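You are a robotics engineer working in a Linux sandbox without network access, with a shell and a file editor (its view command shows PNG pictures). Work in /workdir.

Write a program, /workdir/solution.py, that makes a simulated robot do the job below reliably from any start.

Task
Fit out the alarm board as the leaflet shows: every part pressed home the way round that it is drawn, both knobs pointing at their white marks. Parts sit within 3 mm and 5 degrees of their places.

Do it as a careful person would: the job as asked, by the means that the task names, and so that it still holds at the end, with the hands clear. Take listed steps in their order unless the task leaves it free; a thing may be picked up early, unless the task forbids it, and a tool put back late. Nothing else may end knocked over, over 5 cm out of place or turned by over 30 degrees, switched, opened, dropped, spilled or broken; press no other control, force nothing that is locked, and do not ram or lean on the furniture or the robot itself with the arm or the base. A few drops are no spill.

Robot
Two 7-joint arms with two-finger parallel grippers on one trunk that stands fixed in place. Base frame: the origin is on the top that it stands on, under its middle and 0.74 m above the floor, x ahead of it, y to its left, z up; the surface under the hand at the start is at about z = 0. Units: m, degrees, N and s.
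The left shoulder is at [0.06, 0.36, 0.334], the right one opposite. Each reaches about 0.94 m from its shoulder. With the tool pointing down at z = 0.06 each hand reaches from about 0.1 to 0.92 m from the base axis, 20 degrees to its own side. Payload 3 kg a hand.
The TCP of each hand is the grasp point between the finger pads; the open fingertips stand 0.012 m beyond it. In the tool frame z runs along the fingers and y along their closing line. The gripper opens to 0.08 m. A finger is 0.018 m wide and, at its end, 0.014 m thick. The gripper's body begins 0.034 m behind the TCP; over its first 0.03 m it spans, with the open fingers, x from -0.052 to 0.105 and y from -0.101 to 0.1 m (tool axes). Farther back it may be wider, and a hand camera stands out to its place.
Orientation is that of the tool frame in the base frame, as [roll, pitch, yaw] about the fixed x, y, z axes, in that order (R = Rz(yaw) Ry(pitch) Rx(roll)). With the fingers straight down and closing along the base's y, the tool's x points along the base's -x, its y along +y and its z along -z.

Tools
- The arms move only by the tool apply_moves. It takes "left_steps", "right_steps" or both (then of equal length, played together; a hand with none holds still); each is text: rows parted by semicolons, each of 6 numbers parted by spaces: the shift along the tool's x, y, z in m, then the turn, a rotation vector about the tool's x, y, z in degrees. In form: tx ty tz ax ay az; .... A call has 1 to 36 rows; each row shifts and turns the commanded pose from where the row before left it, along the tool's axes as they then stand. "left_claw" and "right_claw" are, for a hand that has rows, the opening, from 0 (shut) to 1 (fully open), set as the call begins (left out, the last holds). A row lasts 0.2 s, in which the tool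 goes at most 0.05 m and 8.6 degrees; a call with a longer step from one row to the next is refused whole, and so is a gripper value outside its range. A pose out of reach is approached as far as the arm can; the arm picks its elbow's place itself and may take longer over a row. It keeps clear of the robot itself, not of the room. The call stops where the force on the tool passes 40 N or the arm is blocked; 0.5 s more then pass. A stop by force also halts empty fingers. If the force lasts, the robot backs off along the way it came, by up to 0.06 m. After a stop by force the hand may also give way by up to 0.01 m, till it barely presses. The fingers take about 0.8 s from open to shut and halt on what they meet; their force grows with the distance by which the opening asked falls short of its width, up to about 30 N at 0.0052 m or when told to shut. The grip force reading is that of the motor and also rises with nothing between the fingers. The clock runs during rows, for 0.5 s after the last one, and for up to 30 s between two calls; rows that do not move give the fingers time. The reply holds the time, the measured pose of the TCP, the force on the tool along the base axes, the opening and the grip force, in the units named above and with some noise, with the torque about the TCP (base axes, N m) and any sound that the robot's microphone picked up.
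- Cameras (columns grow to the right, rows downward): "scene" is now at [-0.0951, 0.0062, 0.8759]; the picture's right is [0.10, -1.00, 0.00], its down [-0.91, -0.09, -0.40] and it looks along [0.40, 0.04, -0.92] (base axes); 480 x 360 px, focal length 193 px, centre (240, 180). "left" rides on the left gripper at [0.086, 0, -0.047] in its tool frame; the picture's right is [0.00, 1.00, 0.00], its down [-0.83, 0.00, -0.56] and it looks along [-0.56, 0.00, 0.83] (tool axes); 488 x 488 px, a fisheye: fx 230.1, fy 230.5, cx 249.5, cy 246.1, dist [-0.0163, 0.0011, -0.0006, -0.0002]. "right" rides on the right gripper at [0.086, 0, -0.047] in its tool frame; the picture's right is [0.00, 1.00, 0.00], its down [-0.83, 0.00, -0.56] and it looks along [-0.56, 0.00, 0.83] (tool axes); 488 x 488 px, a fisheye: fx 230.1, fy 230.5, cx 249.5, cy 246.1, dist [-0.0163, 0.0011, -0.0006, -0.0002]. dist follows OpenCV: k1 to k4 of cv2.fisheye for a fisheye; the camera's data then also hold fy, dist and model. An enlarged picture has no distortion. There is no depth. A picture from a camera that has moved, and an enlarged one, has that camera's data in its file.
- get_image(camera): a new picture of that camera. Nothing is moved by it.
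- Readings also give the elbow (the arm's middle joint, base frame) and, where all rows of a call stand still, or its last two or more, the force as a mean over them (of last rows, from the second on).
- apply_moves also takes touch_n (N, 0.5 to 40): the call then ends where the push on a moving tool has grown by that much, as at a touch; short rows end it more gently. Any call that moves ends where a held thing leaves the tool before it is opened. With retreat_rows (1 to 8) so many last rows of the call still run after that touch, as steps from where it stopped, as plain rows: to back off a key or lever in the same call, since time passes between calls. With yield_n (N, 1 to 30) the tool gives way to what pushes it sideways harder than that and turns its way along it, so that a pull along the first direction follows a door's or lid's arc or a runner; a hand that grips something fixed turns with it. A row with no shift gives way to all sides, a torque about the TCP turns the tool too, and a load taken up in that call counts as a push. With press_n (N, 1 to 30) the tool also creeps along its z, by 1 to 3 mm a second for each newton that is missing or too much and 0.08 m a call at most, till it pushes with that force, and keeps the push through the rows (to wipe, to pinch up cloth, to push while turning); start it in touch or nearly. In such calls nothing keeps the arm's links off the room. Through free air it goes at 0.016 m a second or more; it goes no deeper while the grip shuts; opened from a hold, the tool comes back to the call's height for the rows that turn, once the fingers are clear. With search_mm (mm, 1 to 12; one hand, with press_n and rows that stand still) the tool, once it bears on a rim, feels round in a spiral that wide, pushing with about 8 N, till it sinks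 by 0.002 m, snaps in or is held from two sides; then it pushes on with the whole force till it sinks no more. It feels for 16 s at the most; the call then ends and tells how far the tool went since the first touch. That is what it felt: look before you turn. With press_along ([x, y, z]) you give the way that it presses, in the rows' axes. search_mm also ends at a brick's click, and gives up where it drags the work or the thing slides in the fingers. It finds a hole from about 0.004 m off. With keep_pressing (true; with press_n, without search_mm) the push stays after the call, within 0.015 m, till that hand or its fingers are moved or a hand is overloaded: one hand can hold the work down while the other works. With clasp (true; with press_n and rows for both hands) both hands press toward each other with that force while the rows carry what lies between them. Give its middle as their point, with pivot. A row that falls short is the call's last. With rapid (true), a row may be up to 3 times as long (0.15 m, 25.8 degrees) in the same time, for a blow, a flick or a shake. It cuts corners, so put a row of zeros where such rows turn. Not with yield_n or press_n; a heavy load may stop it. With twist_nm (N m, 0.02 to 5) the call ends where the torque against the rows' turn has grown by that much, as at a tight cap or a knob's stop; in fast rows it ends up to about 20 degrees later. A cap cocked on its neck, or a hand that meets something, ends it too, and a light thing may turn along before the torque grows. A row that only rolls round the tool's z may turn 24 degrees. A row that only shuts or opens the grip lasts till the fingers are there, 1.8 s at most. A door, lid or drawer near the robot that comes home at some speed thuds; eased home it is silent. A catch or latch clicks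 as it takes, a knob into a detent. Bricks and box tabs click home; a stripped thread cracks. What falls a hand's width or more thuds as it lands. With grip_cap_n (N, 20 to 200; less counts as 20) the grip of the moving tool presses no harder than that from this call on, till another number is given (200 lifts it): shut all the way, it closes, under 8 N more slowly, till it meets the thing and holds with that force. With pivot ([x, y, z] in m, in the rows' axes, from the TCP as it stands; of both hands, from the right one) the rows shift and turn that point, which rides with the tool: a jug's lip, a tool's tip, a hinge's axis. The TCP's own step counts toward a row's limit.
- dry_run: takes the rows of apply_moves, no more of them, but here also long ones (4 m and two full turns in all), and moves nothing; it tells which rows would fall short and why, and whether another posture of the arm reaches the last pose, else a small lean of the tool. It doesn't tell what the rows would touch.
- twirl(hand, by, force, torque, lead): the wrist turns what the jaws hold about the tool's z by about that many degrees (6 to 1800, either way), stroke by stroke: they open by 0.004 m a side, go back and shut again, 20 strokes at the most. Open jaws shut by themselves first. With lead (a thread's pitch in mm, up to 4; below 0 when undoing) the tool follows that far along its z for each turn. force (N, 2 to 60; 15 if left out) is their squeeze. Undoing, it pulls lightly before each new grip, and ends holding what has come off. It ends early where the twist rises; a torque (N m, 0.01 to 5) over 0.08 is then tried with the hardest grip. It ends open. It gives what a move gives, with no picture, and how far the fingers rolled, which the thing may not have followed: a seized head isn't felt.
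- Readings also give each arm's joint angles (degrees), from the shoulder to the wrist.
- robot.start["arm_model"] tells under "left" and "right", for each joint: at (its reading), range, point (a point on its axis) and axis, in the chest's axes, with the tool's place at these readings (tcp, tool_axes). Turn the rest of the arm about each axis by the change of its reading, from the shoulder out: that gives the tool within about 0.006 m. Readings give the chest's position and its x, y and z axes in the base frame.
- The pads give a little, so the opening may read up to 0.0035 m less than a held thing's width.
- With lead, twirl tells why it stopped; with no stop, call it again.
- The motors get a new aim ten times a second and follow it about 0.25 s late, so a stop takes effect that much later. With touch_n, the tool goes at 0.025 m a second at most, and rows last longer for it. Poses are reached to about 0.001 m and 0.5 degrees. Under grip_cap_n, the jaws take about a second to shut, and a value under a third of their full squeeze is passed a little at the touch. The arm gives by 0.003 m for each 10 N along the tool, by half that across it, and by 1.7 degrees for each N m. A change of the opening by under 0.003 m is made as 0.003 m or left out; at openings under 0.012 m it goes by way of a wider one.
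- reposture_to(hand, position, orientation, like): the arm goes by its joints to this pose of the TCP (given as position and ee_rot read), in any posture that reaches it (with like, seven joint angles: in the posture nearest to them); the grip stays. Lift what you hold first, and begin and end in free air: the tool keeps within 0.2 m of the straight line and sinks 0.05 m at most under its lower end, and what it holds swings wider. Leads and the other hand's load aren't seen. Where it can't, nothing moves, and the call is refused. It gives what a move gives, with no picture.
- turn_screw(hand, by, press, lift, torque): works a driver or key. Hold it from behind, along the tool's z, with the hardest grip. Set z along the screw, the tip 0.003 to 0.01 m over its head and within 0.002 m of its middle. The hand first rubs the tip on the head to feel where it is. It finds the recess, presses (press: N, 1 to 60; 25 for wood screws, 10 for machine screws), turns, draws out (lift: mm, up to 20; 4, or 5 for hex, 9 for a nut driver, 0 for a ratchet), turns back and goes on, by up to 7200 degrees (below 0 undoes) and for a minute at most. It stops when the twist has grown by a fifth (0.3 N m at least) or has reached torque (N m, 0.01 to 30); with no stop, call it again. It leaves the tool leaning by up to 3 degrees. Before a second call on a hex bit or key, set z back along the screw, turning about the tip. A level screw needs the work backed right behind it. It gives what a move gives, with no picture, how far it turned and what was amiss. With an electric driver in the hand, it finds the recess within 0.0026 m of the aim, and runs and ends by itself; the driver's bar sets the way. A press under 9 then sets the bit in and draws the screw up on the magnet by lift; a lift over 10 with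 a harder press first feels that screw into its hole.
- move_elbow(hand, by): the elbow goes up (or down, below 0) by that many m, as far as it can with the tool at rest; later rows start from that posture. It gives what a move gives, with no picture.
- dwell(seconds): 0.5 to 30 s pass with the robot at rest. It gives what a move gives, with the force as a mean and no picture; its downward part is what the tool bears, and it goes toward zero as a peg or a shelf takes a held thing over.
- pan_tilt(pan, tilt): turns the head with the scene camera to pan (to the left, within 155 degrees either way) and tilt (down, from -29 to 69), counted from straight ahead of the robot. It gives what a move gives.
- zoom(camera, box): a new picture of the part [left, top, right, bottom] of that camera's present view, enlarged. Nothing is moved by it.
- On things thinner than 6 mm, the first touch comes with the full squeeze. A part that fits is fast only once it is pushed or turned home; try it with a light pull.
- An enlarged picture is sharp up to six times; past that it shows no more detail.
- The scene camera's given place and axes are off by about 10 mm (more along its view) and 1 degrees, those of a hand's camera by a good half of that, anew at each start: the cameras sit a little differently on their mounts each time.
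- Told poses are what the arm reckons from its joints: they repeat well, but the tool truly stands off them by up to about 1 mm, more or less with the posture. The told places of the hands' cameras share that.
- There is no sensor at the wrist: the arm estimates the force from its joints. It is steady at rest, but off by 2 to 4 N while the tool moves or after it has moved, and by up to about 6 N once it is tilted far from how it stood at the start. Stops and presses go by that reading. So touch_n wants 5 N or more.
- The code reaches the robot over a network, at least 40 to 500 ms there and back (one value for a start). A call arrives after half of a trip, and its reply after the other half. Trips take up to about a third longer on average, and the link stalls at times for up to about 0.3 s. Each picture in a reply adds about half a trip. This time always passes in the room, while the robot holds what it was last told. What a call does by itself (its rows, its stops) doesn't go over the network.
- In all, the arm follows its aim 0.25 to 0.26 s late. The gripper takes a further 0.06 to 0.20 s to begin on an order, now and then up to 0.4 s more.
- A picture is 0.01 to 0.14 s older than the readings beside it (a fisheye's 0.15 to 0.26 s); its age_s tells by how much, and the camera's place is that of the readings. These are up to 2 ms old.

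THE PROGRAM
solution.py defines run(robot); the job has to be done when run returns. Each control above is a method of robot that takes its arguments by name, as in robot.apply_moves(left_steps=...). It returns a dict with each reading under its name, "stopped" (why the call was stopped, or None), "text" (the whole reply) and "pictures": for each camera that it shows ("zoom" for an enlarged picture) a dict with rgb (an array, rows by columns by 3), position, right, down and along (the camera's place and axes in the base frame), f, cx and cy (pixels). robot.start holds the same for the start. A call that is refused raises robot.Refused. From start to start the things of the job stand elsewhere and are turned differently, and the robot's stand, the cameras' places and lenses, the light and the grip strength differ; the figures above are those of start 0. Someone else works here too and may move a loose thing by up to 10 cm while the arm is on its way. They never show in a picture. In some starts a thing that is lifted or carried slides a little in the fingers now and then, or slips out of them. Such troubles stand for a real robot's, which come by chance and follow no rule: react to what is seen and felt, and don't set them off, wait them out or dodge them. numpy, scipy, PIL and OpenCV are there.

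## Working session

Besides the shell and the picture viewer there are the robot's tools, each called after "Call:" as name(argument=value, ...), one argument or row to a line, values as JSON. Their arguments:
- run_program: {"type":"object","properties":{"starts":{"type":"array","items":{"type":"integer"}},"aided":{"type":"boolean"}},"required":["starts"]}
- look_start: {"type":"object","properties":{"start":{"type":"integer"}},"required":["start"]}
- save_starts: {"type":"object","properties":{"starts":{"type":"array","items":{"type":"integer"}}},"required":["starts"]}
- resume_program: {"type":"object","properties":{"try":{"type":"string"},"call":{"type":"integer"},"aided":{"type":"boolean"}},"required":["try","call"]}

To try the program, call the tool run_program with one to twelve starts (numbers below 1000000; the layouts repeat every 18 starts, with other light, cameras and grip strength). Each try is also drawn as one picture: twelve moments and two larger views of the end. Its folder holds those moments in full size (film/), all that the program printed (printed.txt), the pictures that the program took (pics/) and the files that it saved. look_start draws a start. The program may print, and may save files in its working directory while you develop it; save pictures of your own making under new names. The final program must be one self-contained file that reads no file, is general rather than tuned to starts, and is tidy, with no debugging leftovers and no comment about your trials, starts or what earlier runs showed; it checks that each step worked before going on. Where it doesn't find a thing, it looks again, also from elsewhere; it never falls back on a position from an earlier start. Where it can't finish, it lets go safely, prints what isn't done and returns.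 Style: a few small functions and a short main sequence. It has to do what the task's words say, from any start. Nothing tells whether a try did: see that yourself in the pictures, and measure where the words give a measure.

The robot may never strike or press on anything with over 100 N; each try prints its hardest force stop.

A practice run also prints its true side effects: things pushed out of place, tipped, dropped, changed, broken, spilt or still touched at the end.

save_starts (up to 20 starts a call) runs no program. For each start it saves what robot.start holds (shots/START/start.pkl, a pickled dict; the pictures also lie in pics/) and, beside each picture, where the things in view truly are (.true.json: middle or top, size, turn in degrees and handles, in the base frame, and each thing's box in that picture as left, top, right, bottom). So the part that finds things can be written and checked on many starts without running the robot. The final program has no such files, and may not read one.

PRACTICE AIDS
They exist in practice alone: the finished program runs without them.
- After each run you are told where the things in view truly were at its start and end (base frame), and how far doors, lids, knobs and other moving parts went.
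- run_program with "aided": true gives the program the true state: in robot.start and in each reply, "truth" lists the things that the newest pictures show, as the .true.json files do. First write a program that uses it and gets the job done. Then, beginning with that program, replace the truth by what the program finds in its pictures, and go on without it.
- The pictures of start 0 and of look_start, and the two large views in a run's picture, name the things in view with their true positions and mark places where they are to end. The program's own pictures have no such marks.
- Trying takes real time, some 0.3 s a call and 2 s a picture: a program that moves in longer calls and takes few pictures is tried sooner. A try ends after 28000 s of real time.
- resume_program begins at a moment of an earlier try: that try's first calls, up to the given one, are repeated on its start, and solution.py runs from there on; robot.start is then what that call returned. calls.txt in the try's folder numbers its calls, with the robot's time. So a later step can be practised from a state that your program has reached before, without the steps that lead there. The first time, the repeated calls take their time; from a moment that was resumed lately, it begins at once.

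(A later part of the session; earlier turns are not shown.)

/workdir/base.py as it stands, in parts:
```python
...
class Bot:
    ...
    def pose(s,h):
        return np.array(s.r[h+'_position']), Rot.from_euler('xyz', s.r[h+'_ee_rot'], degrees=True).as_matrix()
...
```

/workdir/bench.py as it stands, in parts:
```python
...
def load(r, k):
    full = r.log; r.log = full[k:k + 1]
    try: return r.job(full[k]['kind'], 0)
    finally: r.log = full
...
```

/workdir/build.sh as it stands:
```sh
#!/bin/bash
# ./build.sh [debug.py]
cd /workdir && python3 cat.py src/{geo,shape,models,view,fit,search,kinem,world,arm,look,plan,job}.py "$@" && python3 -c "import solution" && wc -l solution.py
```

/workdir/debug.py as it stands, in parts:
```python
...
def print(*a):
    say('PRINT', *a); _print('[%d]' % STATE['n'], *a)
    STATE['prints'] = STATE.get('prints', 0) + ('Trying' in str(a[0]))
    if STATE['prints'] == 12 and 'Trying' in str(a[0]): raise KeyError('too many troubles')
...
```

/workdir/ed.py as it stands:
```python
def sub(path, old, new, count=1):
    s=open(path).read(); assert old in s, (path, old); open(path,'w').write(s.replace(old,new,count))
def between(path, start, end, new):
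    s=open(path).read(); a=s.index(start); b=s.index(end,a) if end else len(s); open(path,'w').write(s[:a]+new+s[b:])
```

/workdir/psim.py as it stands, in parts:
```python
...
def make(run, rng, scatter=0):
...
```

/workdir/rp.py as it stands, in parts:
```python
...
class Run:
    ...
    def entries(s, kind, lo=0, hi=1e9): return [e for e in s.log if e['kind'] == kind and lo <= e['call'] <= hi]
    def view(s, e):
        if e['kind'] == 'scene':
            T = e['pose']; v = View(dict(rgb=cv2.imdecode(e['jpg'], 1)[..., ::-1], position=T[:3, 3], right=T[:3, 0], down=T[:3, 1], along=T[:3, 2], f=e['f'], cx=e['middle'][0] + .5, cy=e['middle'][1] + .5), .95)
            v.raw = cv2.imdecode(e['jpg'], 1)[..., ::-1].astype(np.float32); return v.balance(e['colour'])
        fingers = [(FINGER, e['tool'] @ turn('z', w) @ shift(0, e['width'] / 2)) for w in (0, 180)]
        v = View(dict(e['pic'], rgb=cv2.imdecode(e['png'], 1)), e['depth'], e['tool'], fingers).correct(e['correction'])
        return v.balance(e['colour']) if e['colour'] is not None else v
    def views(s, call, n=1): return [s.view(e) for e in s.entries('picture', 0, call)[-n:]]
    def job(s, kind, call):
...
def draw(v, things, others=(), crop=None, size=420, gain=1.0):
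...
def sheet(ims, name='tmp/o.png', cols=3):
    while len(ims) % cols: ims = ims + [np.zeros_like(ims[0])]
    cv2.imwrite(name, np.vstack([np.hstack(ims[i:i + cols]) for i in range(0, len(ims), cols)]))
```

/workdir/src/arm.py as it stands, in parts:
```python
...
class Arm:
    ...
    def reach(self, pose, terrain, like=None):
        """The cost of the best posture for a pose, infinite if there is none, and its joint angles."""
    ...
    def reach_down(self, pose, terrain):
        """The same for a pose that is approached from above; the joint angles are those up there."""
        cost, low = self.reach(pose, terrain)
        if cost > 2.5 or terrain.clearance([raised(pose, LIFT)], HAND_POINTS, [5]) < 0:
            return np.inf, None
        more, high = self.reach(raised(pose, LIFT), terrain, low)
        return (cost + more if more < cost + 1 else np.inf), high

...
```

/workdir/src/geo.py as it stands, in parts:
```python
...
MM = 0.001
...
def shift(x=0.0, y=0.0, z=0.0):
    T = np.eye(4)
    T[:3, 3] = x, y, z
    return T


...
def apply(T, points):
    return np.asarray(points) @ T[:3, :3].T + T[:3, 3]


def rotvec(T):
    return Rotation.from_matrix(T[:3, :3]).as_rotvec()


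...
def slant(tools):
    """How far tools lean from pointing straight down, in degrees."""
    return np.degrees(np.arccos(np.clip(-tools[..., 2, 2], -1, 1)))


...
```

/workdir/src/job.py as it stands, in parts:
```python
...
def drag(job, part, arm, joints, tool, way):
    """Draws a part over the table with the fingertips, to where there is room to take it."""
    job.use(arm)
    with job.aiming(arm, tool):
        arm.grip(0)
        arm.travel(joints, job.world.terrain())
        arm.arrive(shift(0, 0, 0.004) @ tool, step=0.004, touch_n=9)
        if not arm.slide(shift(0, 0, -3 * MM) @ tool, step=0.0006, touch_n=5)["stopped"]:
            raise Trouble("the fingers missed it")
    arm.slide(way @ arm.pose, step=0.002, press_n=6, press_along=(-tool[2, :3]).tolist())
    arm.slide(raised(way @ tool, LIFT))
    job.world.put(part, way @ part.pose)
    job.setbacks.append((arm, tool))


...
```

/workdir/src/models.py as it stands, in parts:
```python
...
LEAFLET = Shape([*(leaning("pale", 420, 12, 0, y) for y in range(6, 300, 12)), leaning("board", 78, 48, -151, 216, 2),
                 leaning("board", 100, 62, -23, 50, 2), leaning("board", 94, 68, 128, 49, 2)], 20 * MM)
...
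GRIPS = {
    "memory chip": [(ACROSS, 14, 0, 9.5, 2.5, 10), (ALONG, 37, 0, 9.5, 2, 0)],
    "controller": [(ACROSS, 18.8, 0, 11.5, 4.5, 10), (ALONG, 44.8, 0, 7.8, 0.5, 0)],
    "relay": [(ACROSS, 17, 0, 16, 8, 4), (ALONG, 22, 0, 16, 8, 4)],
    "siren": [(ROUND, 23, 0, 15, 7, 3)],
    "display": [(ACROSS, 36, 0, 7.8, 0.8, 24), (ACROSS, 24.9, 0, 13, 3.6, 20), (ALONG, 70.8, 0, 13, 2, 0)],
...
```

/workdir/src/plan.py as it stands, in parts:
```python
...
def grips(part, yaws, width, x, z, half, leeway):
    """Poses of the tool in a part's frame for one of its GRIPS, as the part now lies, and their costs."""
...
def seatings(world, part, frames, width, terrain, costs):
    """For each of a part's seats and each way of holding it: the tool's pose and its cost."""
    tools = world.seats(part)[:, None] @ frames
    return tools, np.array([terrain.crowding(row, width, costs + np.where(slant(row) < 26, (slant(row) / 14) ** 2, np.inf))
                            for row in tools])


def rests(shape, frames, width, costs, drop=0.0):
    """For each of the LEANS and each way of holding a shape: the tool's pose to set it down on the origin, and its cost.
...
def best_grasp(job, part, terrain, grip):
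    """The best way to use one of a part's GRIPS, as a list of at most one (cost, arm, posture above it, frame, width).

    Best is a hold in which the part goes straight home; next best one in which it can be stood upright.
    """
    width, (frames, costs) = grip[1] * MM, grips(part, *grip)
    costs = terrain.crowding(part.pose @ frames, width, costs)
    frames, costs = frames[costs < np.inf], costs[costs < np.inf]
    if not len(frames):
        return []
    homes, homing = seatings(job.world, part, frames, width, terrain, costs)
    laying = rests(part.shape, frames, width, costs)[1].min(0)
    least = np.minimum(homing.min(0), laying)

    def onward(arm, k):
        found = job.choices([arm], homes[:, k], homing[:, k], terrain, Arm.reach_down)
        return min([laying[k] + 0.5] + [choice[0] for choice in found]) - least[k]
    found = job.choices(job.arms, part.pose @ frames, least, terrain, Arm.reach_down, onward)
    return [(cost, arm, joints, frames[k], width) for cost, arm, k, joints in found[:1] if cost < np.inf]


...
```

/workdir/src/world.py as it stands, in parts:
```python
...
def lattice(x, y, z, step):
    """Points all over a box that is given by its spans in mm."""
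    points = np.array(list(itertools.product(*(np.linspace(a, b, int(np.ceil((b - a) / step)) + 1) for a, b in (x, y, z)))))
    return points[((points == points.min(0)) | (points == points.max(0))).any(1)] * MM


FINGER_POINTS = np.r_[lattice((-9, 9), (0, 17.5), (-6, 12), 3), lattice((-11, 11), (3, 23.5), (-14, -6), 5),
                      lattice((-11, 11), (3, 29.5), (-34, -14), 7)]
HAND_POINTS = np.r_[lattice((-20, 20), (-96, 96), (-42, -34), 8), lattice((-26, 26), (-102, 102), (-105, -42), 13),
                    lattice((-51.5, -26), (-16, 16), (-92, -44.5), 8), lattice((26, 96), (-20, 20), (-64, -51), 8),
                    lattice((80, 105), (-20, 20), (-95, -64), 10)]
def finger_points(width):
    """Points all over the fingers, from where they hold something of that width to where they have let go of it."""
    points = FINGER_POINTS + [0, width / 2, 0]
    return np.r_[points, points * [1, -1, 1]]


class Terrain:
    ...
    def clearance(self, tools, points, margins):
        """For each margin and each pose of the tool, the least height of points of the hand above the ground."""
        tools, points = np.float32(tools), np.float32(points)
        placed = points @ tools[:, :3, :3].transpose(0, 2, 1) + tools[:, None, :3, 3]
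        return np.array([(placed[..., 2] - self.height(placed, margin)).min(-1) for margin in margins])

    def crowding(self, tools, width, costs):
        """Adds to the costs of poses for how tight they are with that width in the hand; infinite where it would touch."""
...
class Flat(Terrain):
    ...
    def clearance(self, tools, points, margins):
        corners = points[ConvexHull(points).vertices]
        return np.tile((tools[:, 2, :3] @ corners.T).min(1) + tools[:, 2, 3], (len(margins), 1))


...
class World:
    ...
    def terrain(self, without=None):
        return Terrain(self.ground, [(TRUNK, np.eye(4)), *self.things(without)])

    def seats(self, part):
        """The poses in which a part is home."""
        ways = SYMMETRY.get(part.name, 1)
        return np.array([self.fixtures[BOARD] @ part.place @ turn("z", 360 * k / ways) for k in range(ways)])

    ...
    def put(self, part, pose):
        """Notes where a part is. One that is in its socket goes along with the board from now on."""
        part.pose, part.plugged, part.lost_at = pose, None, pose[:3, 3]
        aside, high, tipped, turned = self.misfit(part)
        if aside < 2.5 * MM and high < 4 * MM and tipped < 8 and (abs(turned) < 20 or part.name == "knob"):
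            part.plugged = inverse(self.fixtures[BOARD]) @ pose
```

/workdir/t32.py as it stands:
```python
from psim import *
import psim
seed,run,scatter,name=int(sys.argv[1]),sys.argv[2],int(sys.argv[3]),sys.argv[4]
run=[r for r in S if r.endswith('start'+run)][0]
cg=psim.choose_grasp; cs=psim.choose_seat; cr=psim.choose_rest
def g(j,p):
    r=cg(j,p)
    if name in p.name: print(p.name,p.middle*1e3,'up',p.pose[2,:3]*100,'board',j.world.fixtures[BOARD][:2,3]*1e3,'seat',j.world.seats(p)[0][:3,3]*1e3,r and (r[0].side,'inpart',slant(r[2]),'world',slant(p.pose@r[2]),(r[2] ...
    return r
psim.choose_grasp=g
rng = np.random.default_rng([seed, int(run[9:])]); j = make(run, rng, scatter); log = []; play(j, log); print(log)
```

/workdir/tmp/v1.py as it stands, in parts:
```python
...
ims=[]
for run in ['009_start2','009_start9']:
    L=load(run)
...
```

```bash
cd /workdir && export OMP_NUM_THREADS=1 OPENBLAS_NUM_THREADS=1; python3 t32.py 6 2 13 smoke | sed 's/np.float64//g' | cut -c1-220;  cut -c1-250 tmp/ps6.txt tmp/ps7.txt | grep -E "start1[5-7]"
```

```text
smoke sensor [ 447. -395.   17.] up [  0.   0. 100.] board [424. -59.] seat [ 473. -131.   15.] ('right', 'inpart', (0.0), 'world', (0.0), array([0., 0., 2.]))
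smoke sensor [290. -80.  12.] up [  0.   0. 100.] board [424. -59.] seat [ 473. -131.   15.] ('left', 'inpart', (0.0), 'world', (0.0), array([-0., -0.,  2.]))
smoke sensor [290. -20.  12.] up [  0.   0. 100.] board [424. -59.] seat [ 473. -131.   15.] ('right', 'inpart', (0.0), 'world', (0.0), array([0., 0., 2.]))
smoke sensor [290.  40.  12.] up [  0.   0. 100.] board [424. -59.] seat [ 473. -131.   15.] ('left', 'inpart', (0.0), 'world', (0.0), array([-0., -0.,  2.]))
smoke sensor [ 290. -140.   12.] up [  0.   0. 100.] board [424. -59.] seat [ 473. -131.   15.] ('left', 'inpart', (0.0), 'world', (0.0), array([-0.,  0.,  2.]))
smoke sensor [ 250. -180.   12.] up [  0.   0. 100.] board [424. -59.] seat [ 473. -131.   15.] ('left', 'inpart', (0.0), 'world', (0.0), array([-0., -0.,  2.]))
smoke sensor [ 230. -100.   12.] up [  0.   0. 100.] board [424. -59.] seat [ 473. -131.   15.] ('left', 'inpart', (0.0), 'world', (0.0), array([-0.,  0.,  2.]))
smoke sensor [230. -40.  12.] up [  0.   0. 100.] board [424. -59.] seat [ 473. -131.   15.] ('right', 'inpart', (0.0), 'world', (0.0), array([-0., -0.,  2.]))
['rel:R', 'smo:RRRRRRRR LOOP', 'ter:R']
6 start15 [302.  30.] 70s rel:RR; ter:R; gre:[(([ 161., -425.,    6.]), 'up0') no grasp, no drag]
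7 start15 [313.  -2.] 47s con:DDR; rel:R; ter:R
7 start16 [294. 151.] 142s mem:D; rel:R; smo:R; ter:R; kno:R; kno:R
```

```bash
cd /workdir && export OMP_NUM_THREADS=1 OPENBLAS_NUM_THREADS=1; python3 - <<'E'
from psim import *
run='009_start2'
rng = np.random.default_rng([6, 2]); j = make(run, rng, 13); w=j.world
for p in w.parts[:5]: w.put(p,w.seats(p)[0])
p=w.parts[5]; ter=w.terrain(without=p); print(w.fixtures[LEAFLET][:3,3]*1e3, np.degrees(rotvec(w.fixtures[LEAFLET])))
for g in GRIPS[p.name]:
    fr,c=grips(p,*g); width=g[1]*MM
    c2=ter.crowding(p.pose@fr,width,c); homes,h=seatings(w,p,fr,width,ter,c)
    tools=homes[0]; ok=(c<np.inf)&(slant(tools)<26)
    f=ter.clearance(tools[ok],finger_points(width),(1,))[0]; hd=ter.clearance(tools[ok],HAND_POINTS,(5,))[0]
    print(g[1],len(fr),(c<np.inf).sum(),(c2<np.inf).sum(),(h<np.inf).sum(),((h[0]<np.inf)&(c2<np.inf)).sum(),ok.sum(),(f>.0003).sum(),(hd>.001).sum())
    for k in np.flatnonzero(h[0]<np.inf)[:40:4]:
        print('  ',tools[k][:3,0]*100,'%.1f'%h[0][k],[ '%.1f'%a.reach_down(tools[k],ter)[0] for a in j.arms],[ '%.1f'%a.reach(tools[k],ter)[0] for a in j.arms])
E
```

```text
[525. -59.   0.] [ -0.  -0. -91.]
22 1680 1680 755 0 0 780 660 0
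33 336 336 43 4 4 156 4 67
   [-91.  -3. -41.] 11.6 ['1.2', '1.5'] ['1.0', '1.2']
20 1872 62 62 0 0 62 62 0
```

```bash
cd /workdir && python3 - <<'E'
from rp import *
import os
for p in sorted(glob.glob('runs/*/log.pkl')):
    name=os.path.basename(os.path.dirname(p)); d=pickle.load(open(p,'rb')); last={}; out=[]
    cur=None; part_at={}
    for e in d['log']:
        if e['kind']!='picture': continue
        tool=e['tool'][:3,3]
        for t in e['pic']['truth']:
            if 'centre' not in t or 'knob' in t['name']: continue
            c=np.array(t['centre']); n=t['name']
            if n in last and np.linalg.norm(c-last[n][0])>0.025 and np.linalg.norm(c-tool)>0.03 and last[n][2]>0.03 and not last[n][3]:
                out.append('%s %s->%s @%d-%d'%(n[:12],(last[n][0]*1e3).round().astype(int).tolist(),(c*1e3).round().astype(int).tolist(),last[n][1],e['call']))
            held=(n in last and last[n][3]) or np.linalg.norm(c-tool)<0.03
            last[n]=(c,e['call'],np.linalg.norm(c-tool),held)
    print(name,out)
E
grep -l "left the tool" runs/*/trace.txt; grep -c "Trying" runs/*/trace.txt
```

```text
runs/021_start8/trace.txt
runs/013_start0/trace.txt:71
runs/014_start0/trace.txt:10
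runs/015_start1/trace.txt:14
runs/015_start2/trace.txt:11
runs/018_start12/trace.txt:9
runs/019_start12/trace.txt:2
runs/020_start1/trace.txt:1
runs/020_start12/trace.txt:14
runs/020_start17/trace.txt:9
runs/020_start2/trace.txt:1
runs/021_start3/trace.txt:0
runs/021_start4/trace.txt:1
runs/021_start5/trace.txt:2
runs/021_start6/trace.txt:0
runs/021_start7/trace.txt:14
runs/021_start8/trace.txt:14Traceback (most recent call last):
  File "<stdin>", line 6, in <module>
TypeError: list indices must be integers or slices, not str
```

```bash
cd /workdir && python3 - <<'E'
from rp import *
import os
for p in sorted(glob.glob('runs/*/log.pkl')):
    name=os.path.basename(os.path.dirname(p)); d=pickle.load(open(p,'rb')); last={}; out=[]
    if name<'013': continue
    for e in d['log']:
        if e['kind']!='picture': continue
        tool=e['tool'][:3,3]
        for t in e['pic']['truth']:
            if 'centre' not in t or 'knob' in t['name']: continue
            c=np.array(t['centre']); n=t['name']
            if n in last and np.linalg.norm(c-last[n][0])>0.025 and (np.linalg.norm(c-tool)>0.03 and not last[n][3] or 'board' in n or 'tray' in n):
                out.append('%s %s->%s @%d-%d'%(n[:12],(last[n][0]*1e3).round().astype(int).tolist(),(c*1e3).round().astype(int).tolist(),last[n][1],e['call']))
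            held=(n in last and last[n][3]) or np.linalg.norm(c-tool)<0.03
            last[n]=(c,e['call'],np.linalg.norm(c-tool),held)
    print(name,out)
E
grep -h "Trying" runs/02[01]*/trace.txt | sed 's/.*again: //' | sort | uniq -c
```

```text
013_start0 ['blue patch p [428, 937, 6]->[428, 975, 6] @172-172', 'blue patch p [428, 975, 6]->[428, 937, 6] @172-177', 'blue patch p [428, 937, 6]->[428, 975, 6] @177-177', 'blue patch p [428, 975, 6]->[428, 937, 6] @177-232', 'blue patch p [428, 937, 6]->[428, 975, 6] @237-237', 'blue patch p [428, 975, 6]->[428, 937, 6] @237-242', 'blue patch p [428, 937, 6]->[428, 975, 6] @242-242', 'blue patch p [428, 975, 6]->[428, 937, 6] @242-297', 'blue patch p [428, 937, 6]->[428, 975, 6] @302-302', 'blue patch p [428, 975, 6]->[428, 937, 6] @302-307', 'blue patch p [428, 937, 6]->[428, 975, 6] @307-307', 'blue patch p [428, 975, 6]->[428, 937, 6] @307-362', 'blue patch p [428, 937, 6]->[428, 975, 6] @367-367', 'blue patch p [428, 975, 6]->[428, 937, 6] @367-372', 'blue patch p [428, 937, 6]->[428, 975, 6] @372-372', 'blue patch p [428, 975, 6]->[428, 937, 6] @372-427', 'blue patch p [428, 937, 6]->[428, 975, 6] @432-432', 'blue patch p [428, 975, 6]->[428, 937, 6] @432-437', 'blue patch p [428, 937, 6]->[428, 975, 6] @437-437', 'blue patch p [428, 975, 6]->[428, 937, 6] @437-492', 'blue patch p [428, 937, 6]->[428, 975, 6] @497-497', 'blue patch p [428, 975, 6]->[428, 937, 6] @497-502', 'blue patch p [428, 937, 6]->[428, 975, 6] @502-502', 'blue patch p [428, 975, 6]->[428, 937, 6] @502-557', 'blue patch p [428, 937, 6]->[428, 975, 6] @557-557', 'blue patch p [428, 975, 6]->[428, 937, 6] @557-562', 'blue patch p [428, 937, 6]->[428, 975, 6] @562-562', 'blue patch p [428, 975, 6]->[428, 937, 6] @562-567', 'blue patch p [428, 937, 6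]->[428, 975, 6] @567-567', 'blue patch p [428, 975, 6]->[428, 937, 6] @567-1429', 'blue patch p [428, 937, 6]->[428, 975, 6] @1434-1434', 'blue patch p [428, 975, 6]->[428, 937, 6] @1434-1439', 'blue patch p [428, 937, 6]->[428, 975, 6] @1439-1439', 'blue patch p [428, 975, 6]->[428, 937, 6] @1439-1494', 'blue patch p [428, 937, 6]->[428, 975, 6] @1499-1499', 'blue patch p [428, 975, 6]->[428, 937, 6] @1499-1504', 'blue patch p [428, 937, 6]->[428, 975, 6] @1504-1504', 'blue patch p [428, 975, 6]->[428, 937, 6] @1504-1559', 'blue patch p [428, 937, 6]->[428, 975, 6] @1564-1564', 'blue patch p [428, 975, 6]->[428, 937, 6] @1564-1569', 'blue patch p [428, 937, 6]->[428, 975, 6] @1569-1569', 'blue patch p [428, 975, 6]->[428, 937, 6] @1569-1624', 'blue patch p [428, 937, 6]->[428, 975, 6] @1629-1629', 'blue patch p [428, 975, 6]->[428, 937, 6] @1629-1634', 'blue patch p [428, 937, 6]->[428, 975, 6] @1634-1634', 'blue patch p [428, 975, 6]->[428, 937, 6] @1634-1689', 'blue patch p [428, 937, 6]->[428, 975, 6] @1694-1694', 'blue patch p [428, 975, 6]->[428, 937, 6] @1694-1699', 'blue patch p [428, 937, 6]->[428, 975, 6] @1699-1699', 'blue patch p [428, 975, 6]->[428, 937, 6] @1699-1755', 'blue patch p [428, 937, 6]->[428, 975, 6] @1760-1760', 'blue patch p [428, 975, 6]->[428, 937, 6] @1760-1765', 'blue patch p [428, 937, 6]->[428, 975, 6] @1765-1765', 'blue patch p [428, 975, 6]->[428, 937, 6] @1765-1820', 'blue patch p [428, 937, 6]->[428, 975, 6] @1825-1825', 'blue patch p [428, 975, 6]->[428, 937, 6] @1825-1830', 'blue patch p [428, 937, 6]->[428, 975, 6] @1830-1830', 'alarm board [256, 30, 16]->[251, 24, 47] @2294-2300']
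014_start0 ['blue patch p [428, 937, 6]->[428, 975, 6] @907-907', 'blue patch p [428, 975, 6]->[428, 937, 6] @907-912', 'blue patch p [428, 937, 6]->[428, 975, 6] @912-912', 'blue patch p [428, 975, 6]->[428, 937, 6] @912-1157', 'blue patch p [428, 937, 6]->[428, 975, 6] @1162-1162']
015_start1 []
015_start2 ['alarm board [335, -80, 16]->[280, -65, 16] @17-20']
018_start12 ['alarm board [260, 20, 16]->[276, 254, 16] @197-216', 'memory chip [322, 362, 11]->[376, 497, 11] @197-216', 'controller m [407, 233, 14]->[434, 353, 14] @197-216', 'blue relay [469, 293, 14]->[505, 399, 14] @197-216', 'display modu [411, 326, 14]->[456, 443, 14] @197-216', 'beige parts  [355, 290, 7]->[393, 419, 7] @182-216', 'orange t-shi [375, 566, 7]->[407, 622, 9] @182-282', 'memory chip [376, 497, 11]->[340, 510, 11] @336-354', 'controller m [434, 353, 14]->[393, 365, 14] @336-354', 'blue relay [504, 399, 14]->[464, 410, 14] @336-354', 'display modu [452, 444, 14]->[405, 456, 13] @336-354', 'smoke sensor [331, -86, 10]->[328, 57, 10] @386-399', 'beige parts  [393, 419, 7]->[356, 433, 7] @336-399']
019_start12 ['yellow key t [238, -355, 6]->[253, -379, 6] @84-96', 'red key top [148, -230, 6]->[173, -188, 6] @147-159', 'green key to [238, -282, 11]->[284, -315, 11] @284-298']
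020_start1 []
020_start12 ['red key top [148, -230, 6]->[183, -177, 6] @818-851', 'yellow key t [238, -355, 6]->[252, -378, 6] @896-909']
020_start17 []
020_start2 []
021_start3 []
021_start4 ['yellow key t [260, -321, 11]->[328, -309, 11] @679-684']
021_start5 ['red key top [222, -367, 8]->[249, -381, 8] @715-731', 'red key top [248, -381, 8]->[297, -382, 8] @803-826']
021_start6 []
021_start7 ['round siren [326, -146, 17]->[304, -213, 17] @321-326']
021_start8 ['blue patch p [427, 737, 6]->[427, 775, 6] @186-186', 'blue patch p [427, 775, 6]->[427, 737, 6] @186-191', 'blue patch p [427, 737, 6]->[427, 775, 6] @191-191', 'blue patch p [427, 775, 6]->[427, 737, 6] @191-809', 'blue patch p [427, 737, 6]->[427, 775, 6] @828-828', 'blue patch p [427, 775, 6]->[427, 737, 6] @828-1052', 'blue patch p [427, 737, 6]->[427, 775, 6] @1071-1071', 'blue patch p [427, 775, 6]->[427, 737, 6] @1071-1295', 'blue patch p [427, 737, 6]->[427, 775, 6] @1314-1314']
      3   if STATE[prints] == 12 and Trying in str(a[0]): raise KeyError(too many troubles)
      3   print("Trying again:", trouble)
      2 it is not where it was
     10 no camera gets near enough
      2 no hand gets at the green key
      2 the fingers missed it
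      1 the green key does not go in
      1 the green key is not where it was
      1 the left arm found no way
      9 the red key is not where it was
      2 the relay is not where it was
      1 the right arm found no way
      1 the right arm was stopped on its way
      1 the siren does not go in
      1 the siren is not where it was
      6 the yellow key does not go in
     10 there is no free spot for it
```

```bash
cd /workdir && export OMP_NUM_THREADS=1 OPENBLAS_NUM_THREADS=1; pkill -f psim.py; python3 - <<'E'
from ed import *
sub('src/world.py','''lattice((-9, 9), (0, 17.5), (-6, 12), 3)''','''lattice((-9, 9), (0.6, 17.5), (-6, 12), 3)''')
sub('src/plan.py','''    laying = rests(part.shape, frames, width, costs)[1].min(0)
''','''    laying = rests(part.shape, frames, width, costs)[1].min(0) + len(job.setbacks)
''')
E
python3 t32.py 6 2 13 smoke | sed 's/np.float64//g' | cut -c1-220; ./build.sh debug.py; ./tr.sh 021_start5 700 830 200 | grep -v -E "refit|check_hold" | head -50
```

```text
smoke sensor [ 447. -395.   17.] up [  0.   0. 100.] board [424. -59.] seat [ 473. -131.   15.] ('right', 'inpart', (0.0), 'world', (0.0), array([0., 0., 2.]))
smoke sensor [290. -80.  12.] up [  0.   0. 100.] board [424. -59.] seat [ 473. -131.   15.] ('left', 'inpart', (4.000000000000042), 'world', (4.000000000000042), array([0., 0., 4.]))
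['rel:R', 'smo:R', 'ter:R']
1725 solution.py
[715] settle (red key, np.True_, [94, 88, 90, 92, 90, 95, 88, 47, 92, 92, 92, 88], [ 223.4, -366.2,  7.9]), up, [-1.0, 0.01, -0.02], yaw 63.1) 2s
[715] choose_grasp None 0s
[715] choose_drag (left, [ 49.,  66.,  39.,  65., -14.,  65., -103.]), [ 220.2, -365.9,  30.5]), slant 24, [ 26., -15.,  0.])) 1s
[723]  apply_moves {touch_n: 5} z 30.8 F [0.0, 0.3, -0.7] stopped in row 12 (left hand): the force on the tool changed by as much as was asked; the commanded pose now lies on the rows lin
[724]  apply_moves {press_n: 6} z 30.5 F [-2.5, 0.4, 4.3] 
[725] ===== red key
[736] settle (red key, np.True_, [89, 86, 86, 93, 89, 89, 84, 86, 93, 93, 93, 86], [ 250.1, -381.1,  7.9]), up, [-0.02, -1.0, -0.04], yaw -176.3) 2s
[736] choose_grasp None 0s
[736] choose_drag (left, [ 60.,  67.,  20.,  52.,  5.,  71., -112.]), [ 249. , -378.4,  30.7]), slant 24, [15., 0., 0.])) 1s
[740]  apply_moves {touch_n: 5} z 30.6 F [-0.4, 0.9, 3.4] 
[740] PRINT Trying again: the fingers missed it
[757] find_parts ([], red[ 252 -381  7] yel[ 277 -298  11] gre[ 280 -165  11]) 3s
[757] ===== red key
[770] settle (red key, np.True_, [96, 93, 93, 96, 96, 93, 96, 93, 96, 96, 96, 93], [ 249.7, -381. ,  8.2]), up, [-0.04, -1.0, -0.01], yaw -176.2) 2s
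[770] choose_grasp None 0s
[770] choose_drag (left, [ 58., 57., 20., 73., 10., 49., -88.]), [ 250.7, -381.8,  31. ]), slant 24, [50., 0., 0.])) 1s
[774]  apply_moves {touch_n: 5} z 30.4 F [-0.7, 1.9, 3.4] 
[774] PRINT Trying again: the fingers missed it
[790] find_parts ([], red[ 251 -381  7] yel[ 277 -298  10] gre[ 279 -165  10]) 3s
[790] ===== red key
[803] settle (red key, np.True_, [93, 93, 91, 96, 93, 93, 91, 53, 96, 96, 96, 91], [ 249. , -381.1,  7.8]), up, [-1.0, 0.02, -0.0], yaw 14.3) 2s
[803] choose_grasp None 0s
[803] choose_drag (right, [ 3., -1., -12., 166.,  4., 55.,  2.]), [ 250. , -381. ,  30.8]), slant 40, [50., 0., 0.])) 1s
[814]  apply_moves {touch_n: 5} z 31.2 F [1.9, 3.7, 2.7] stopped in row 9 (right hand): the force on the tool changed by as much as was asked; the commanded pose now lies on the rows lin
[815]  apply_moves {press_n: 6} z 31.3 F [-1.3, 2.4, 5.4] 
[816] ===== red key
[830] settle (red key, np.True_, [97, 97, 90, 97, 97, 97, 90, 89, 97, 97, 97, 90], [ 297.5, -381.4,  7.9]), up, [-0.0, 1.0, -0.0], yaw 2.8) 2s
[830] choose_grasp (left, q, [ 57.,  69.,  31.,  52., -32.,  68., -184.]), tip, [0. , 1.5, 5.9]), in-part 88, world 2, w 16.0) 1s
```

```bash
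cd /workdir && python3 - <<'E'
from ed import *
sub('src/job.py','''shift(0, 0, -3 * MM) @ tool, step=0.0006''','''shift(0, 0, -5 * MM) @ tool, step=0.0006''')
E
./build.sh debug.py
```

```text
1725 solution.py
```

Call:
run_program(
  starts=[7,8,9,10,11,12],
  aided=true,
)

```text
start 7: the program ran to its end; ended at 1694 s after 841 calls; force stops 3, the hardest at 40 N; side effects: none; picture: runs/023_start7/film.png
truly, at the start (base frame, m): alarm board middle [0.261, 0.004, 0.016], turned 180.0 degrees; memory chip middle [0.401, 0.196, 0.011], turned 165.0 degrees; controller module middle [0.466, 0.388, 0.013], turned 4.0 degrees; blue relay middle [0.295, 0.375, 0.014], turned -148.0 degrees; round siren middle [0.326, -0.146, 0.017], turned 146.0 degrees; display module middle [0.388, 0.296, 0.013], turned -114.0 degrees; motion sensor middle [0.436, -0.096, 0.014], turned 56.0 degrees; smoke sensor middle [0.43, -0.227, 0.017], turned 180.0 degrees; green terminal block middle [0.355, -0.255, 0.018], turned -90.0 degrees; pointer knob middle [0.285, 0.3, 0.013], turned -90.0 degrees; pointer knob middle [0.284, 0.212, 0.013], turned -134.0 degrees; red key top middle [0.28, -0.145, 0.011], turned -150.0 degrees; green key top middle [0.278, -0.316, 0.011], turned -43.0 degrees; alarm leaflet middle [0.61, -0.004, 0.133], turned -88.0 degrees; orange t-shirt middle [0.375, 0.566, 0.007], its own corners (two of the hem, then the upper outer ends) [[0.237, 0.434, 0.011], [0.512, 0.433, 0.011], [0.422, 0.542, 0.005], [0.328, 0.544, 0.005]], the middle of its top edge [0.375, 0.455, 0.006], 44% lying open; beige parts tray middle [0.355, 0.29, 0.007], turned -90.0 degrees
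truly, at the end (base frame, m): alarm board middle [0.261, 0.006, 0.016], turned -179.0 degrees; memory chip middle [0.273, 0.008, 0.021], turned -179.0 degrees; controller module middle [0.329, 0.009, 0.023], turned -179.0 degrees; blue relay middle [0.228, 0.007, 0.027], turned -179.0 degrees; round siren middle [0.187, 0.007, 0.027], turned -179.0 degrees; display module middle [0.314, -0.037, 0.023], turned -179.0 degrees; motion sensor middle [0.238, -0.04, 0.029], turned -179.0 degrees; smoke sensor middle [0.188, -0.041, 0.027], turned -179.0 degrees; green terminal block middle [0.174, 0.051, 0.027], turned -179.0 degrees; pointer knob middle [0.338, 0.053, 0.029], turned -179.0 degrees; pointer knob middle [0.3, 0.053, 0.029], turned -179.0 degrees; red key top middle [0.266, 0.052, 0.025], turned -89.0 degrees; yellow key top middle [0.236, 0.052, 0.025], turned -89.0 degrees; green key top middle [0.206, 0.051, 0.025], turned -89.0 degrees
[841] All parts are home.
calls 841 clock 1693.9 real 1644 cpu 291

start 8: the program ran to its end; ended at 1429 s after 863 calls; force stops 0; side effects: none; picture: runs/023_start8/film.png
truly, at the start (base frame, m): alarm board middle [0.357, -0.155, 0.016], turned -100.0 degrees; memory chip middle [0.469, 0.157, 0.011], turned -103.0 degrees; controller module middle [0.383, 0.0, 0.013], turned 178.0 degrees; blue relay middle [0.31, 0.157, 0.014], turned -101.0 degrees; round siren middle [0.348, -0.398, 0.017], turned 96.0 degrees; display module middle [0.421, 0.068, 0.014], turned -91.0 degrees; motion sensor middle [0.389, -0.36, 0.019], turned 103.0 degrees; smoke sensor middle [0.425, -0.455, 0.018], turned -90.0 degrees; green terminal block middle [0.355, -0.455, 0.018], turned -90.0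 degrees; pointer knob middle [0.227, 0.162, 0.013], turned 114.0 degrees; pointer knob middle [0.281, 0.046, 0.013], turned -91.0 degrees; red key top middle [0.263, -0.511, 0.011], turned -166.0 degrees; yellow key top middle [0.239, -0.464, 0.011], turned 115.0 degrees; green key top middle [0.223, -0.553, 0.006], turned -167.0 degrees; grey parts tray middle [0.355, -0.43, 0.007], turned -90.0 degrees; alarm leaflet middle [0.633, -0.22, 0.133], turned -90.0 degrees
truly, at the end (base frame, m): alarm board middle [0.351, -0.156, 0.016], turned -99.0 degrees; memory chip middle [0.351, -0.143, 0.021], turned -99.0 degrees; controller module middle [0.36, -0.088, 0.024], turned -99.0 degrees; blue relay middle [0.344, -0.188, 0.027], turned -99.0 degrees; round siren middle [0.338, -0.229, 0.027], turned 82.0 degrees; display module middle [0.403, -0.111, 0.023], turned -99.0 degrees; motion sensor middle [0.393, -0.187, 0.029], turned -99.0 degrees; smoke sensor middle [0.385, -0.236, 0.027], turned -99.0 degrees; green terminal block middle [0.292, -0.234, 0.027], turned -99.0 degrees; pointer knob middle [0.312, -0.109, 0.029], turned -99.0 degrees; pointer knob middle [0.318, -0.072, 0.029], turned -99.0 degrees; red key top middle [0.306, -0.143, 0.025], turned -9.0 degrees; yellow key top middle [0.302, -0.172, 0.025], turned 81.0 degrees; green key top middle [0.297, -0.202, 0.025], turned -9.0 degrees
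[534] Trying again: the right arm was stopped on its way
[863] All parts are home.
calls 863 clock 1428.8 real 1498 cpu 306

start 9: the program ran to its end; ended at 1681 s after 933 calls; force stops 2, the hardest at 40 N; side effects: none; picture: runs/023_start9/film.png
truly, at the start (base frame, m): alarm board middle [0.265, 0.034, 0.016], turned -32.0 degrees; memory chip middle [0.409, 0.327, 0.011], turned -26.0 degrees; controller module middle [0.31, 0.238, 0.013], turned 34.0 degrees; blue relay middle [0.415, 0.414, 0.012], turned 158.0 degrees; round siren middle [0.366, -0.136, 0.017], turned 173.0 degrees; display module middle [0.437, 0.225, 0.014], turned -144.0 degrees; motion sensor middle [0.425, -0.175, 0.02], turned -90.0 degrees; smoke sensor middle [0.401, -0.227, 0.017], turned -156.0 degrees; green terminal block middle [0.306, -0.237, 0.013], turned -55.0 degrees; alarm leaflet middle [0.62, 0.083, 0.133], turned -87.0 degrees; beige parts tray middle [0.355, 0.29, 0.007], turned -90.0 degrees; orange t-shirt middle [0.375, 0.566, 0.007], its own corners (two of the hem, then the upper outer ends) [[0.237, 0.434, 0.011], [0.512, 0.433, 0.011], [0.422, 0.542, 0.005], [0.328, 0.544, 0.005]], the middle of its top edge [0.375, 0.455, 0.006], 44% lying open; grey parts tray middle [0.355, -0.23, 0.007], turned -90.0 degrees
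truly, at the end (base frame, m): alarm board middle [0.261, 0.034, 0.016], turned -32.0 degrees; memory chip middle [0.249, 0.038, 0.022], turned -31.0 degrees; controller module middle [0.202, 0.068, 0.023], turned -31.0 degrees; blue relay middle [0.288, 0.015, 0.027], turned -32.0 degrees; round siren middle [0.323, -0.007, 0.027], turned 150.0 degrees; display module middle [0.239, 0.098, 0.023], turned -31.0 degrees; motion sensor middle [0.305, 0.06, 0.029], turned -32.0 degrees; smoke sensor middle [0.348, 0.034, 0.027], turned -31.0 degrees; green terminal block middle [0.31, -0.05, 0.027], turned -31.0 degrees; pointer knob middle [0.17, 0.035, 0.029], turned -31.0 degrees; pointer knob middle [0.203, 0.015, 0.029], turned -31.0 degrees; red key top middle [0.232, -0.002, 0.025], turned 149.0 degrees; yellow key top middle [0.257, -0.018, 0.025], turned -122.0 degrees; green key top middle [0.283, -0.034, 0.025], turned -121.0 degrees
[653] Trying again: the right hand did not get through
[699] Trying again: it is not where it was
[933] All parts are home.
calls 933 clock 1680.8 real 1603 cpu 319

start 10: the program ran to its end; ended at 1284 s after 772 calls; force stops 2, the hardest at 40 N; side effects: none; picture: runs/023_start10/film.png
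truly, at the start (base frame, m): alarm board middle [0.278, -0.013, 0.016], turned -118.0 degrees; memory chip middle [0.299, 0.327, 0.011], turned 47.0 degrees; controller module middle [0.326, 0.189, 0.014], turned -90.0 degrees; blue relay middle [0.361, 0.298, 0.014], turned 119.0 degrees; round siren middle [0.336, -0.193, 0.017], turned 44.0 degrees; display module middle [0.396, 0.211, 0.014], turned -90.0 degrees; motion sensor middle [0.416, -0.256, 0.019], turned -97.0 degrees; smoke sensor middle [0.425, -0.305, 0.018], turned -90.0 degrees; green terminal block middle [0.329, -0.287, 0.013], turned 91.0 degrees; pointer knob middle [0.25, 0.26, 0.013], turned 127.0 degrees; pointer knob middle [0.256, 0.186, 0.013], turned -90.0 degrees; alarm leaflet middle [0.622, 0.048, 0.133], turned -87.0 degrees; beige parts tray middle [0.326, 0.241, 0.007], turned -90.0 degrees; grey parts tray middle [0.355, -0.28, 0.007], turned -90.0 degrees; yellow duster middle [0.328, -0.543, 0.016], its own corners [[0.415, -0.501, 0.001], [0.434, -0.581, 0.013], [0.223, -0.554, 0.001], [0.283, -0.471, 0.002]], 30% lying open; orange t-shirt middle [0.374, 0.517, 0.007], its own corners (two of the hem, then the upper outer ends) [[0.237, 0.384, 0.011], [0.512, 0.384, 0.011], [0.422, 0.492, 0.005], [0.327, 0.494, 0.005]], the middle of its top edge [0.375, 0.405, 0.006], 44% lying open
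truly, at the end (base frame, m): alarm board middle [0.274, -0.015, 0.016], turned -118.0 degrees; memory chip middle [0.278, -0.004, 0.022], turned -118.0 degrees; controller module middle [0.305, 0.046, 0.023], turned -118.0 degrees; blue relay middle [0.257, -0.043, 0.027], turned -118.0 degrees; round siren middle [0.237, -0.079, 0.027], turned 62.0 degrees; display module middle [0.338, 0.01, 0.023], turned -118.0 degrees; motion sensor middle [0.303, -0.058, 0.029], turned -119.0 degrees; smoke sensor middle [0.28, -0.102, 0.027], turned -118.0 degrees; green terminal block middle [0.193, -0.069, 0.027], turned -118.0 degrees; pointer knob middle [0.253, 0.042, 0.029], turned -119.0 degrees; pointer knob middle [0.271, 0.076, 0.029], turned -119.0 degrees; red key top middle [0.237, 0.012, 0.026], turned -28.0 degrees; yellow key top middle [0.222, -0.014, 0.025], turned 152.0 degrees; green key top middle [0.208, -0.041, 0.025], turned 152.0 degrees
[594] Trying again: the red key is not where it was
[772] All parts are home.
calls 772 clock 1283.5 real 1375 cpu 260

start 11: the program ran to its end; ended at 1204 s after 761 calls; force stops 1, the hardest at 40 N; side effects: none; picture: runs/023_start11/film.png
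truly, at the start (base frame, m): alarm board middle [0.315, -0.07, 0.016], turned -90.0 degrees; memory chip middle [0.401, 0.261, 0.011], turned 13.0 degrees; controller module middle [0.41, 0.308, 0.008], turned 180.0 degrees; blue relay middle [0.31, 0.314, 0.009], turned -1.0 degrees; round siren middle [0.355, -0.216, 0.017], turned 180.0 degrees; display module middle [0.427, 0.193, 0.013], turned 165.0 degrees; motion sensor middle [0.434, -0.175, 0.013], turned -164.0 degrees; smoke sensor middle [0.316, -0.314, 0.017], turned -133.0 degrees; green terminal block middle [0.377, -0.32, 0.013], turned 28.0 degrees; pointer knob middle [0.231, 0.104, 0.013], turned 141.0 degrees; red key top middle [0.258, -0.344, 0.011], turned -66.0 degrees; yellow key top middle [0.283, -0.402, 0.011], turned -52.0 degrees; green key top middle [0.285, -0.255, 0.011], turned -90.0 degrees; alarm leaflet middle [0.624, -0.114, 0.133], turned -88.0 degrees; beige parts tray middle [0.333, 0.179, 0.007], turned -89.0 degrees; grey parts tray middle [0.355, -0.31, 0.007], turned -90.0 degrees
truly, at the end (base frame, m): alarm board middle [0.312, -0.068, 0.016], turned -91.0 degrees; memory chip middle [0.311, -0.055, 0.021], turned -91.0 degrees; controller module middle [0.311, 0.001, 0.023], turned -90.0 degrees; blue relay middle [0.31, -0.1, 0.027], turned -91.0 degrees; round siren middle [0.309, -0.141, 0.027], turned 180.0 degrees; display module middle [0.357, -0.016, 0.023], turned -91.0 degrees; motion sensor middle [0.358, -0.092, 0.029], turned -91.0 degrees; smoke sensor middle [0.357, -0.142, 0.027], turned -91.0 degrees; green terminal block middle [0.265, -0.153, 0.027], turned -91.0 degrees; pointer knob middle [0.267, 0.011, 0.029], turned -90.0 degrees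; pointer knob middle [0.267, -0.027, 0.029], turned -91.0 degrees; red key top middle [0.266, -0.061, 0.025], turned -1.0 degrees; yellow key top middle [0.266, -0.091, 0.025], turned -91.0 degrees; green key top middle [0.266, -0.121, 0.025], turned -91.0 degrees
[761] All parts are home.
calls 761 clock 1203.6 real 1303 cpu 261

start 12: the program ran to its end; ended at 1370 s after 793 calls; force stops 1, the hardest at 40 N; side effects: none; picture: runs/023_start12/film.png
truly, at the start (base frame, m): alarm board middle [0.26, 0.02, 0.016], turned -10.0 degrees; memory chip middle [0.322, 0.362, 0.011], turned -179.0 degrees; controller module middle [0.407, 0.233, 0.014], turned -72.0 degrees; blue relay middle [0.469, 0.293, 0.014], turned 177.0 degrees; round siren middle [0.371, -0.207, 0.017], turned -127.0 degrees; display module middle [0.411, 0.326, 0.014], turned -65.0 degrees; motion sensor middle [0.309, -0.162, 0.019], turned -3.0 degrees; smoke sensor middle [0.331, -0.086, 0.01], turned -1.0 degrees; green terminal block middle [0.355, -0.255, 0.018], turned -90.0 degrees; pointer knob middle [0.251, 0.239, 0.013], turned 62.0 degrees; alarm leaflet middle [0.607, 0.04, 0.133], turned -88.0 degrees; beige parts tray middle [0.355, 0.29, 0.007], turned -90.0 degrees; grey parts tray middle [0.355, -0.23, 0.007], turned -90.0 degrees; orange t-shirt middle [0.375, 0.566, 0.007], its own corners (two of the hem, then the upper outer ends) [[0.237, 0.434, 0.011], [0.512, 0.433, 0.011], [0.422, 0.542, 0.005], [0.328, 0.544, 0.005]], the middle of its top edge [0.375, 0.455, 0.006], 44% lying open
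truly, at the end (base frame, m): alarm board middle [0.26, 0.015, 0.016], turned -10.0 degrees; memory chip middle [0.248, 0.016, 0.021], turned -11.0 degrees; controller module middle [0.193, 0.026, 0.023], turned -10.0 degrees; blue relay middle [0.292, 0.007, 0.027], turned 170.0 degrees; round siren middle [0.332, 0.0, 0.027], turned -100.0 degrees; display module middle [0.217, 0.068, 0.023], turned -10.0 degrees; motion sensor middle [0.292, 0.056, 0.029], turned -9.0 degrees; smoke sensor middle [0.341, 0.047, 0.027], turned -10.0 degrees; green terminal block middle [0.336, -0.046, 0.027], turned -10.0 degrees; pointer knob middle [0.212, -0.023, 0.029], turned -12.0 degrees; pointer knob middle [0.175, -0.016, 0.029], turned -11.0 degrees; red key top middle [0.246, -0.029, 0.025], turned 170.0 degrees; yellow key top middle [0.275, -0.034, 0.025], turned -10.0 degrees; green key top middle [0.305, -0.04, 0.025], turned -101.0 degrees
[793] All parts are home.
calls 793 clock 1370.1 real 1424 cpu 259
```

```bash
cd /workdir; ls runs/023_start12/pics | tail -3; python3 - <<'E'
from rp import *
R=Run('023_start12')
es=[e for e in R.entries('scene') if e['zoom']==6]; v=R.view(es[-1]); print(v.size)
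j,_=R.job('is_home',700)
a=draw(v,[],crop=(apply(j.world.fixtures[LEAFLET],LEAFLET.centre),0.24),size=900)
ims=[]
for name,k in (('relay',2),('siren',3)):
    for e in R.entries('settle'):
        if e['part']==k:
            jj,p=R.job('settle',e['call'])
            for vv in R.views(e['call'],2): ims.append(draw(vv,[],crop=(p.middle,0.025),size=300,gain=1.5 if k==3 else 1))
sheet(ims[:6],'tmp/p.png',2); b=cv2.imread('tmp/p.png'); b=np.vstack([b,np.zeros((900-len(b),600,3),np.uint8)])
cv2.imwrite('tmp/o.png',np.hstack([a,b]))
E
ls start0/pics; rm -rf runs/023*/pics
```

```text
843_zoom.png
848_zoom.json
848_zoom.png
[1920  720]
000_left.json
000_left.png
000_right.json
000_right.png
000_scene.json
000_scene.png
```

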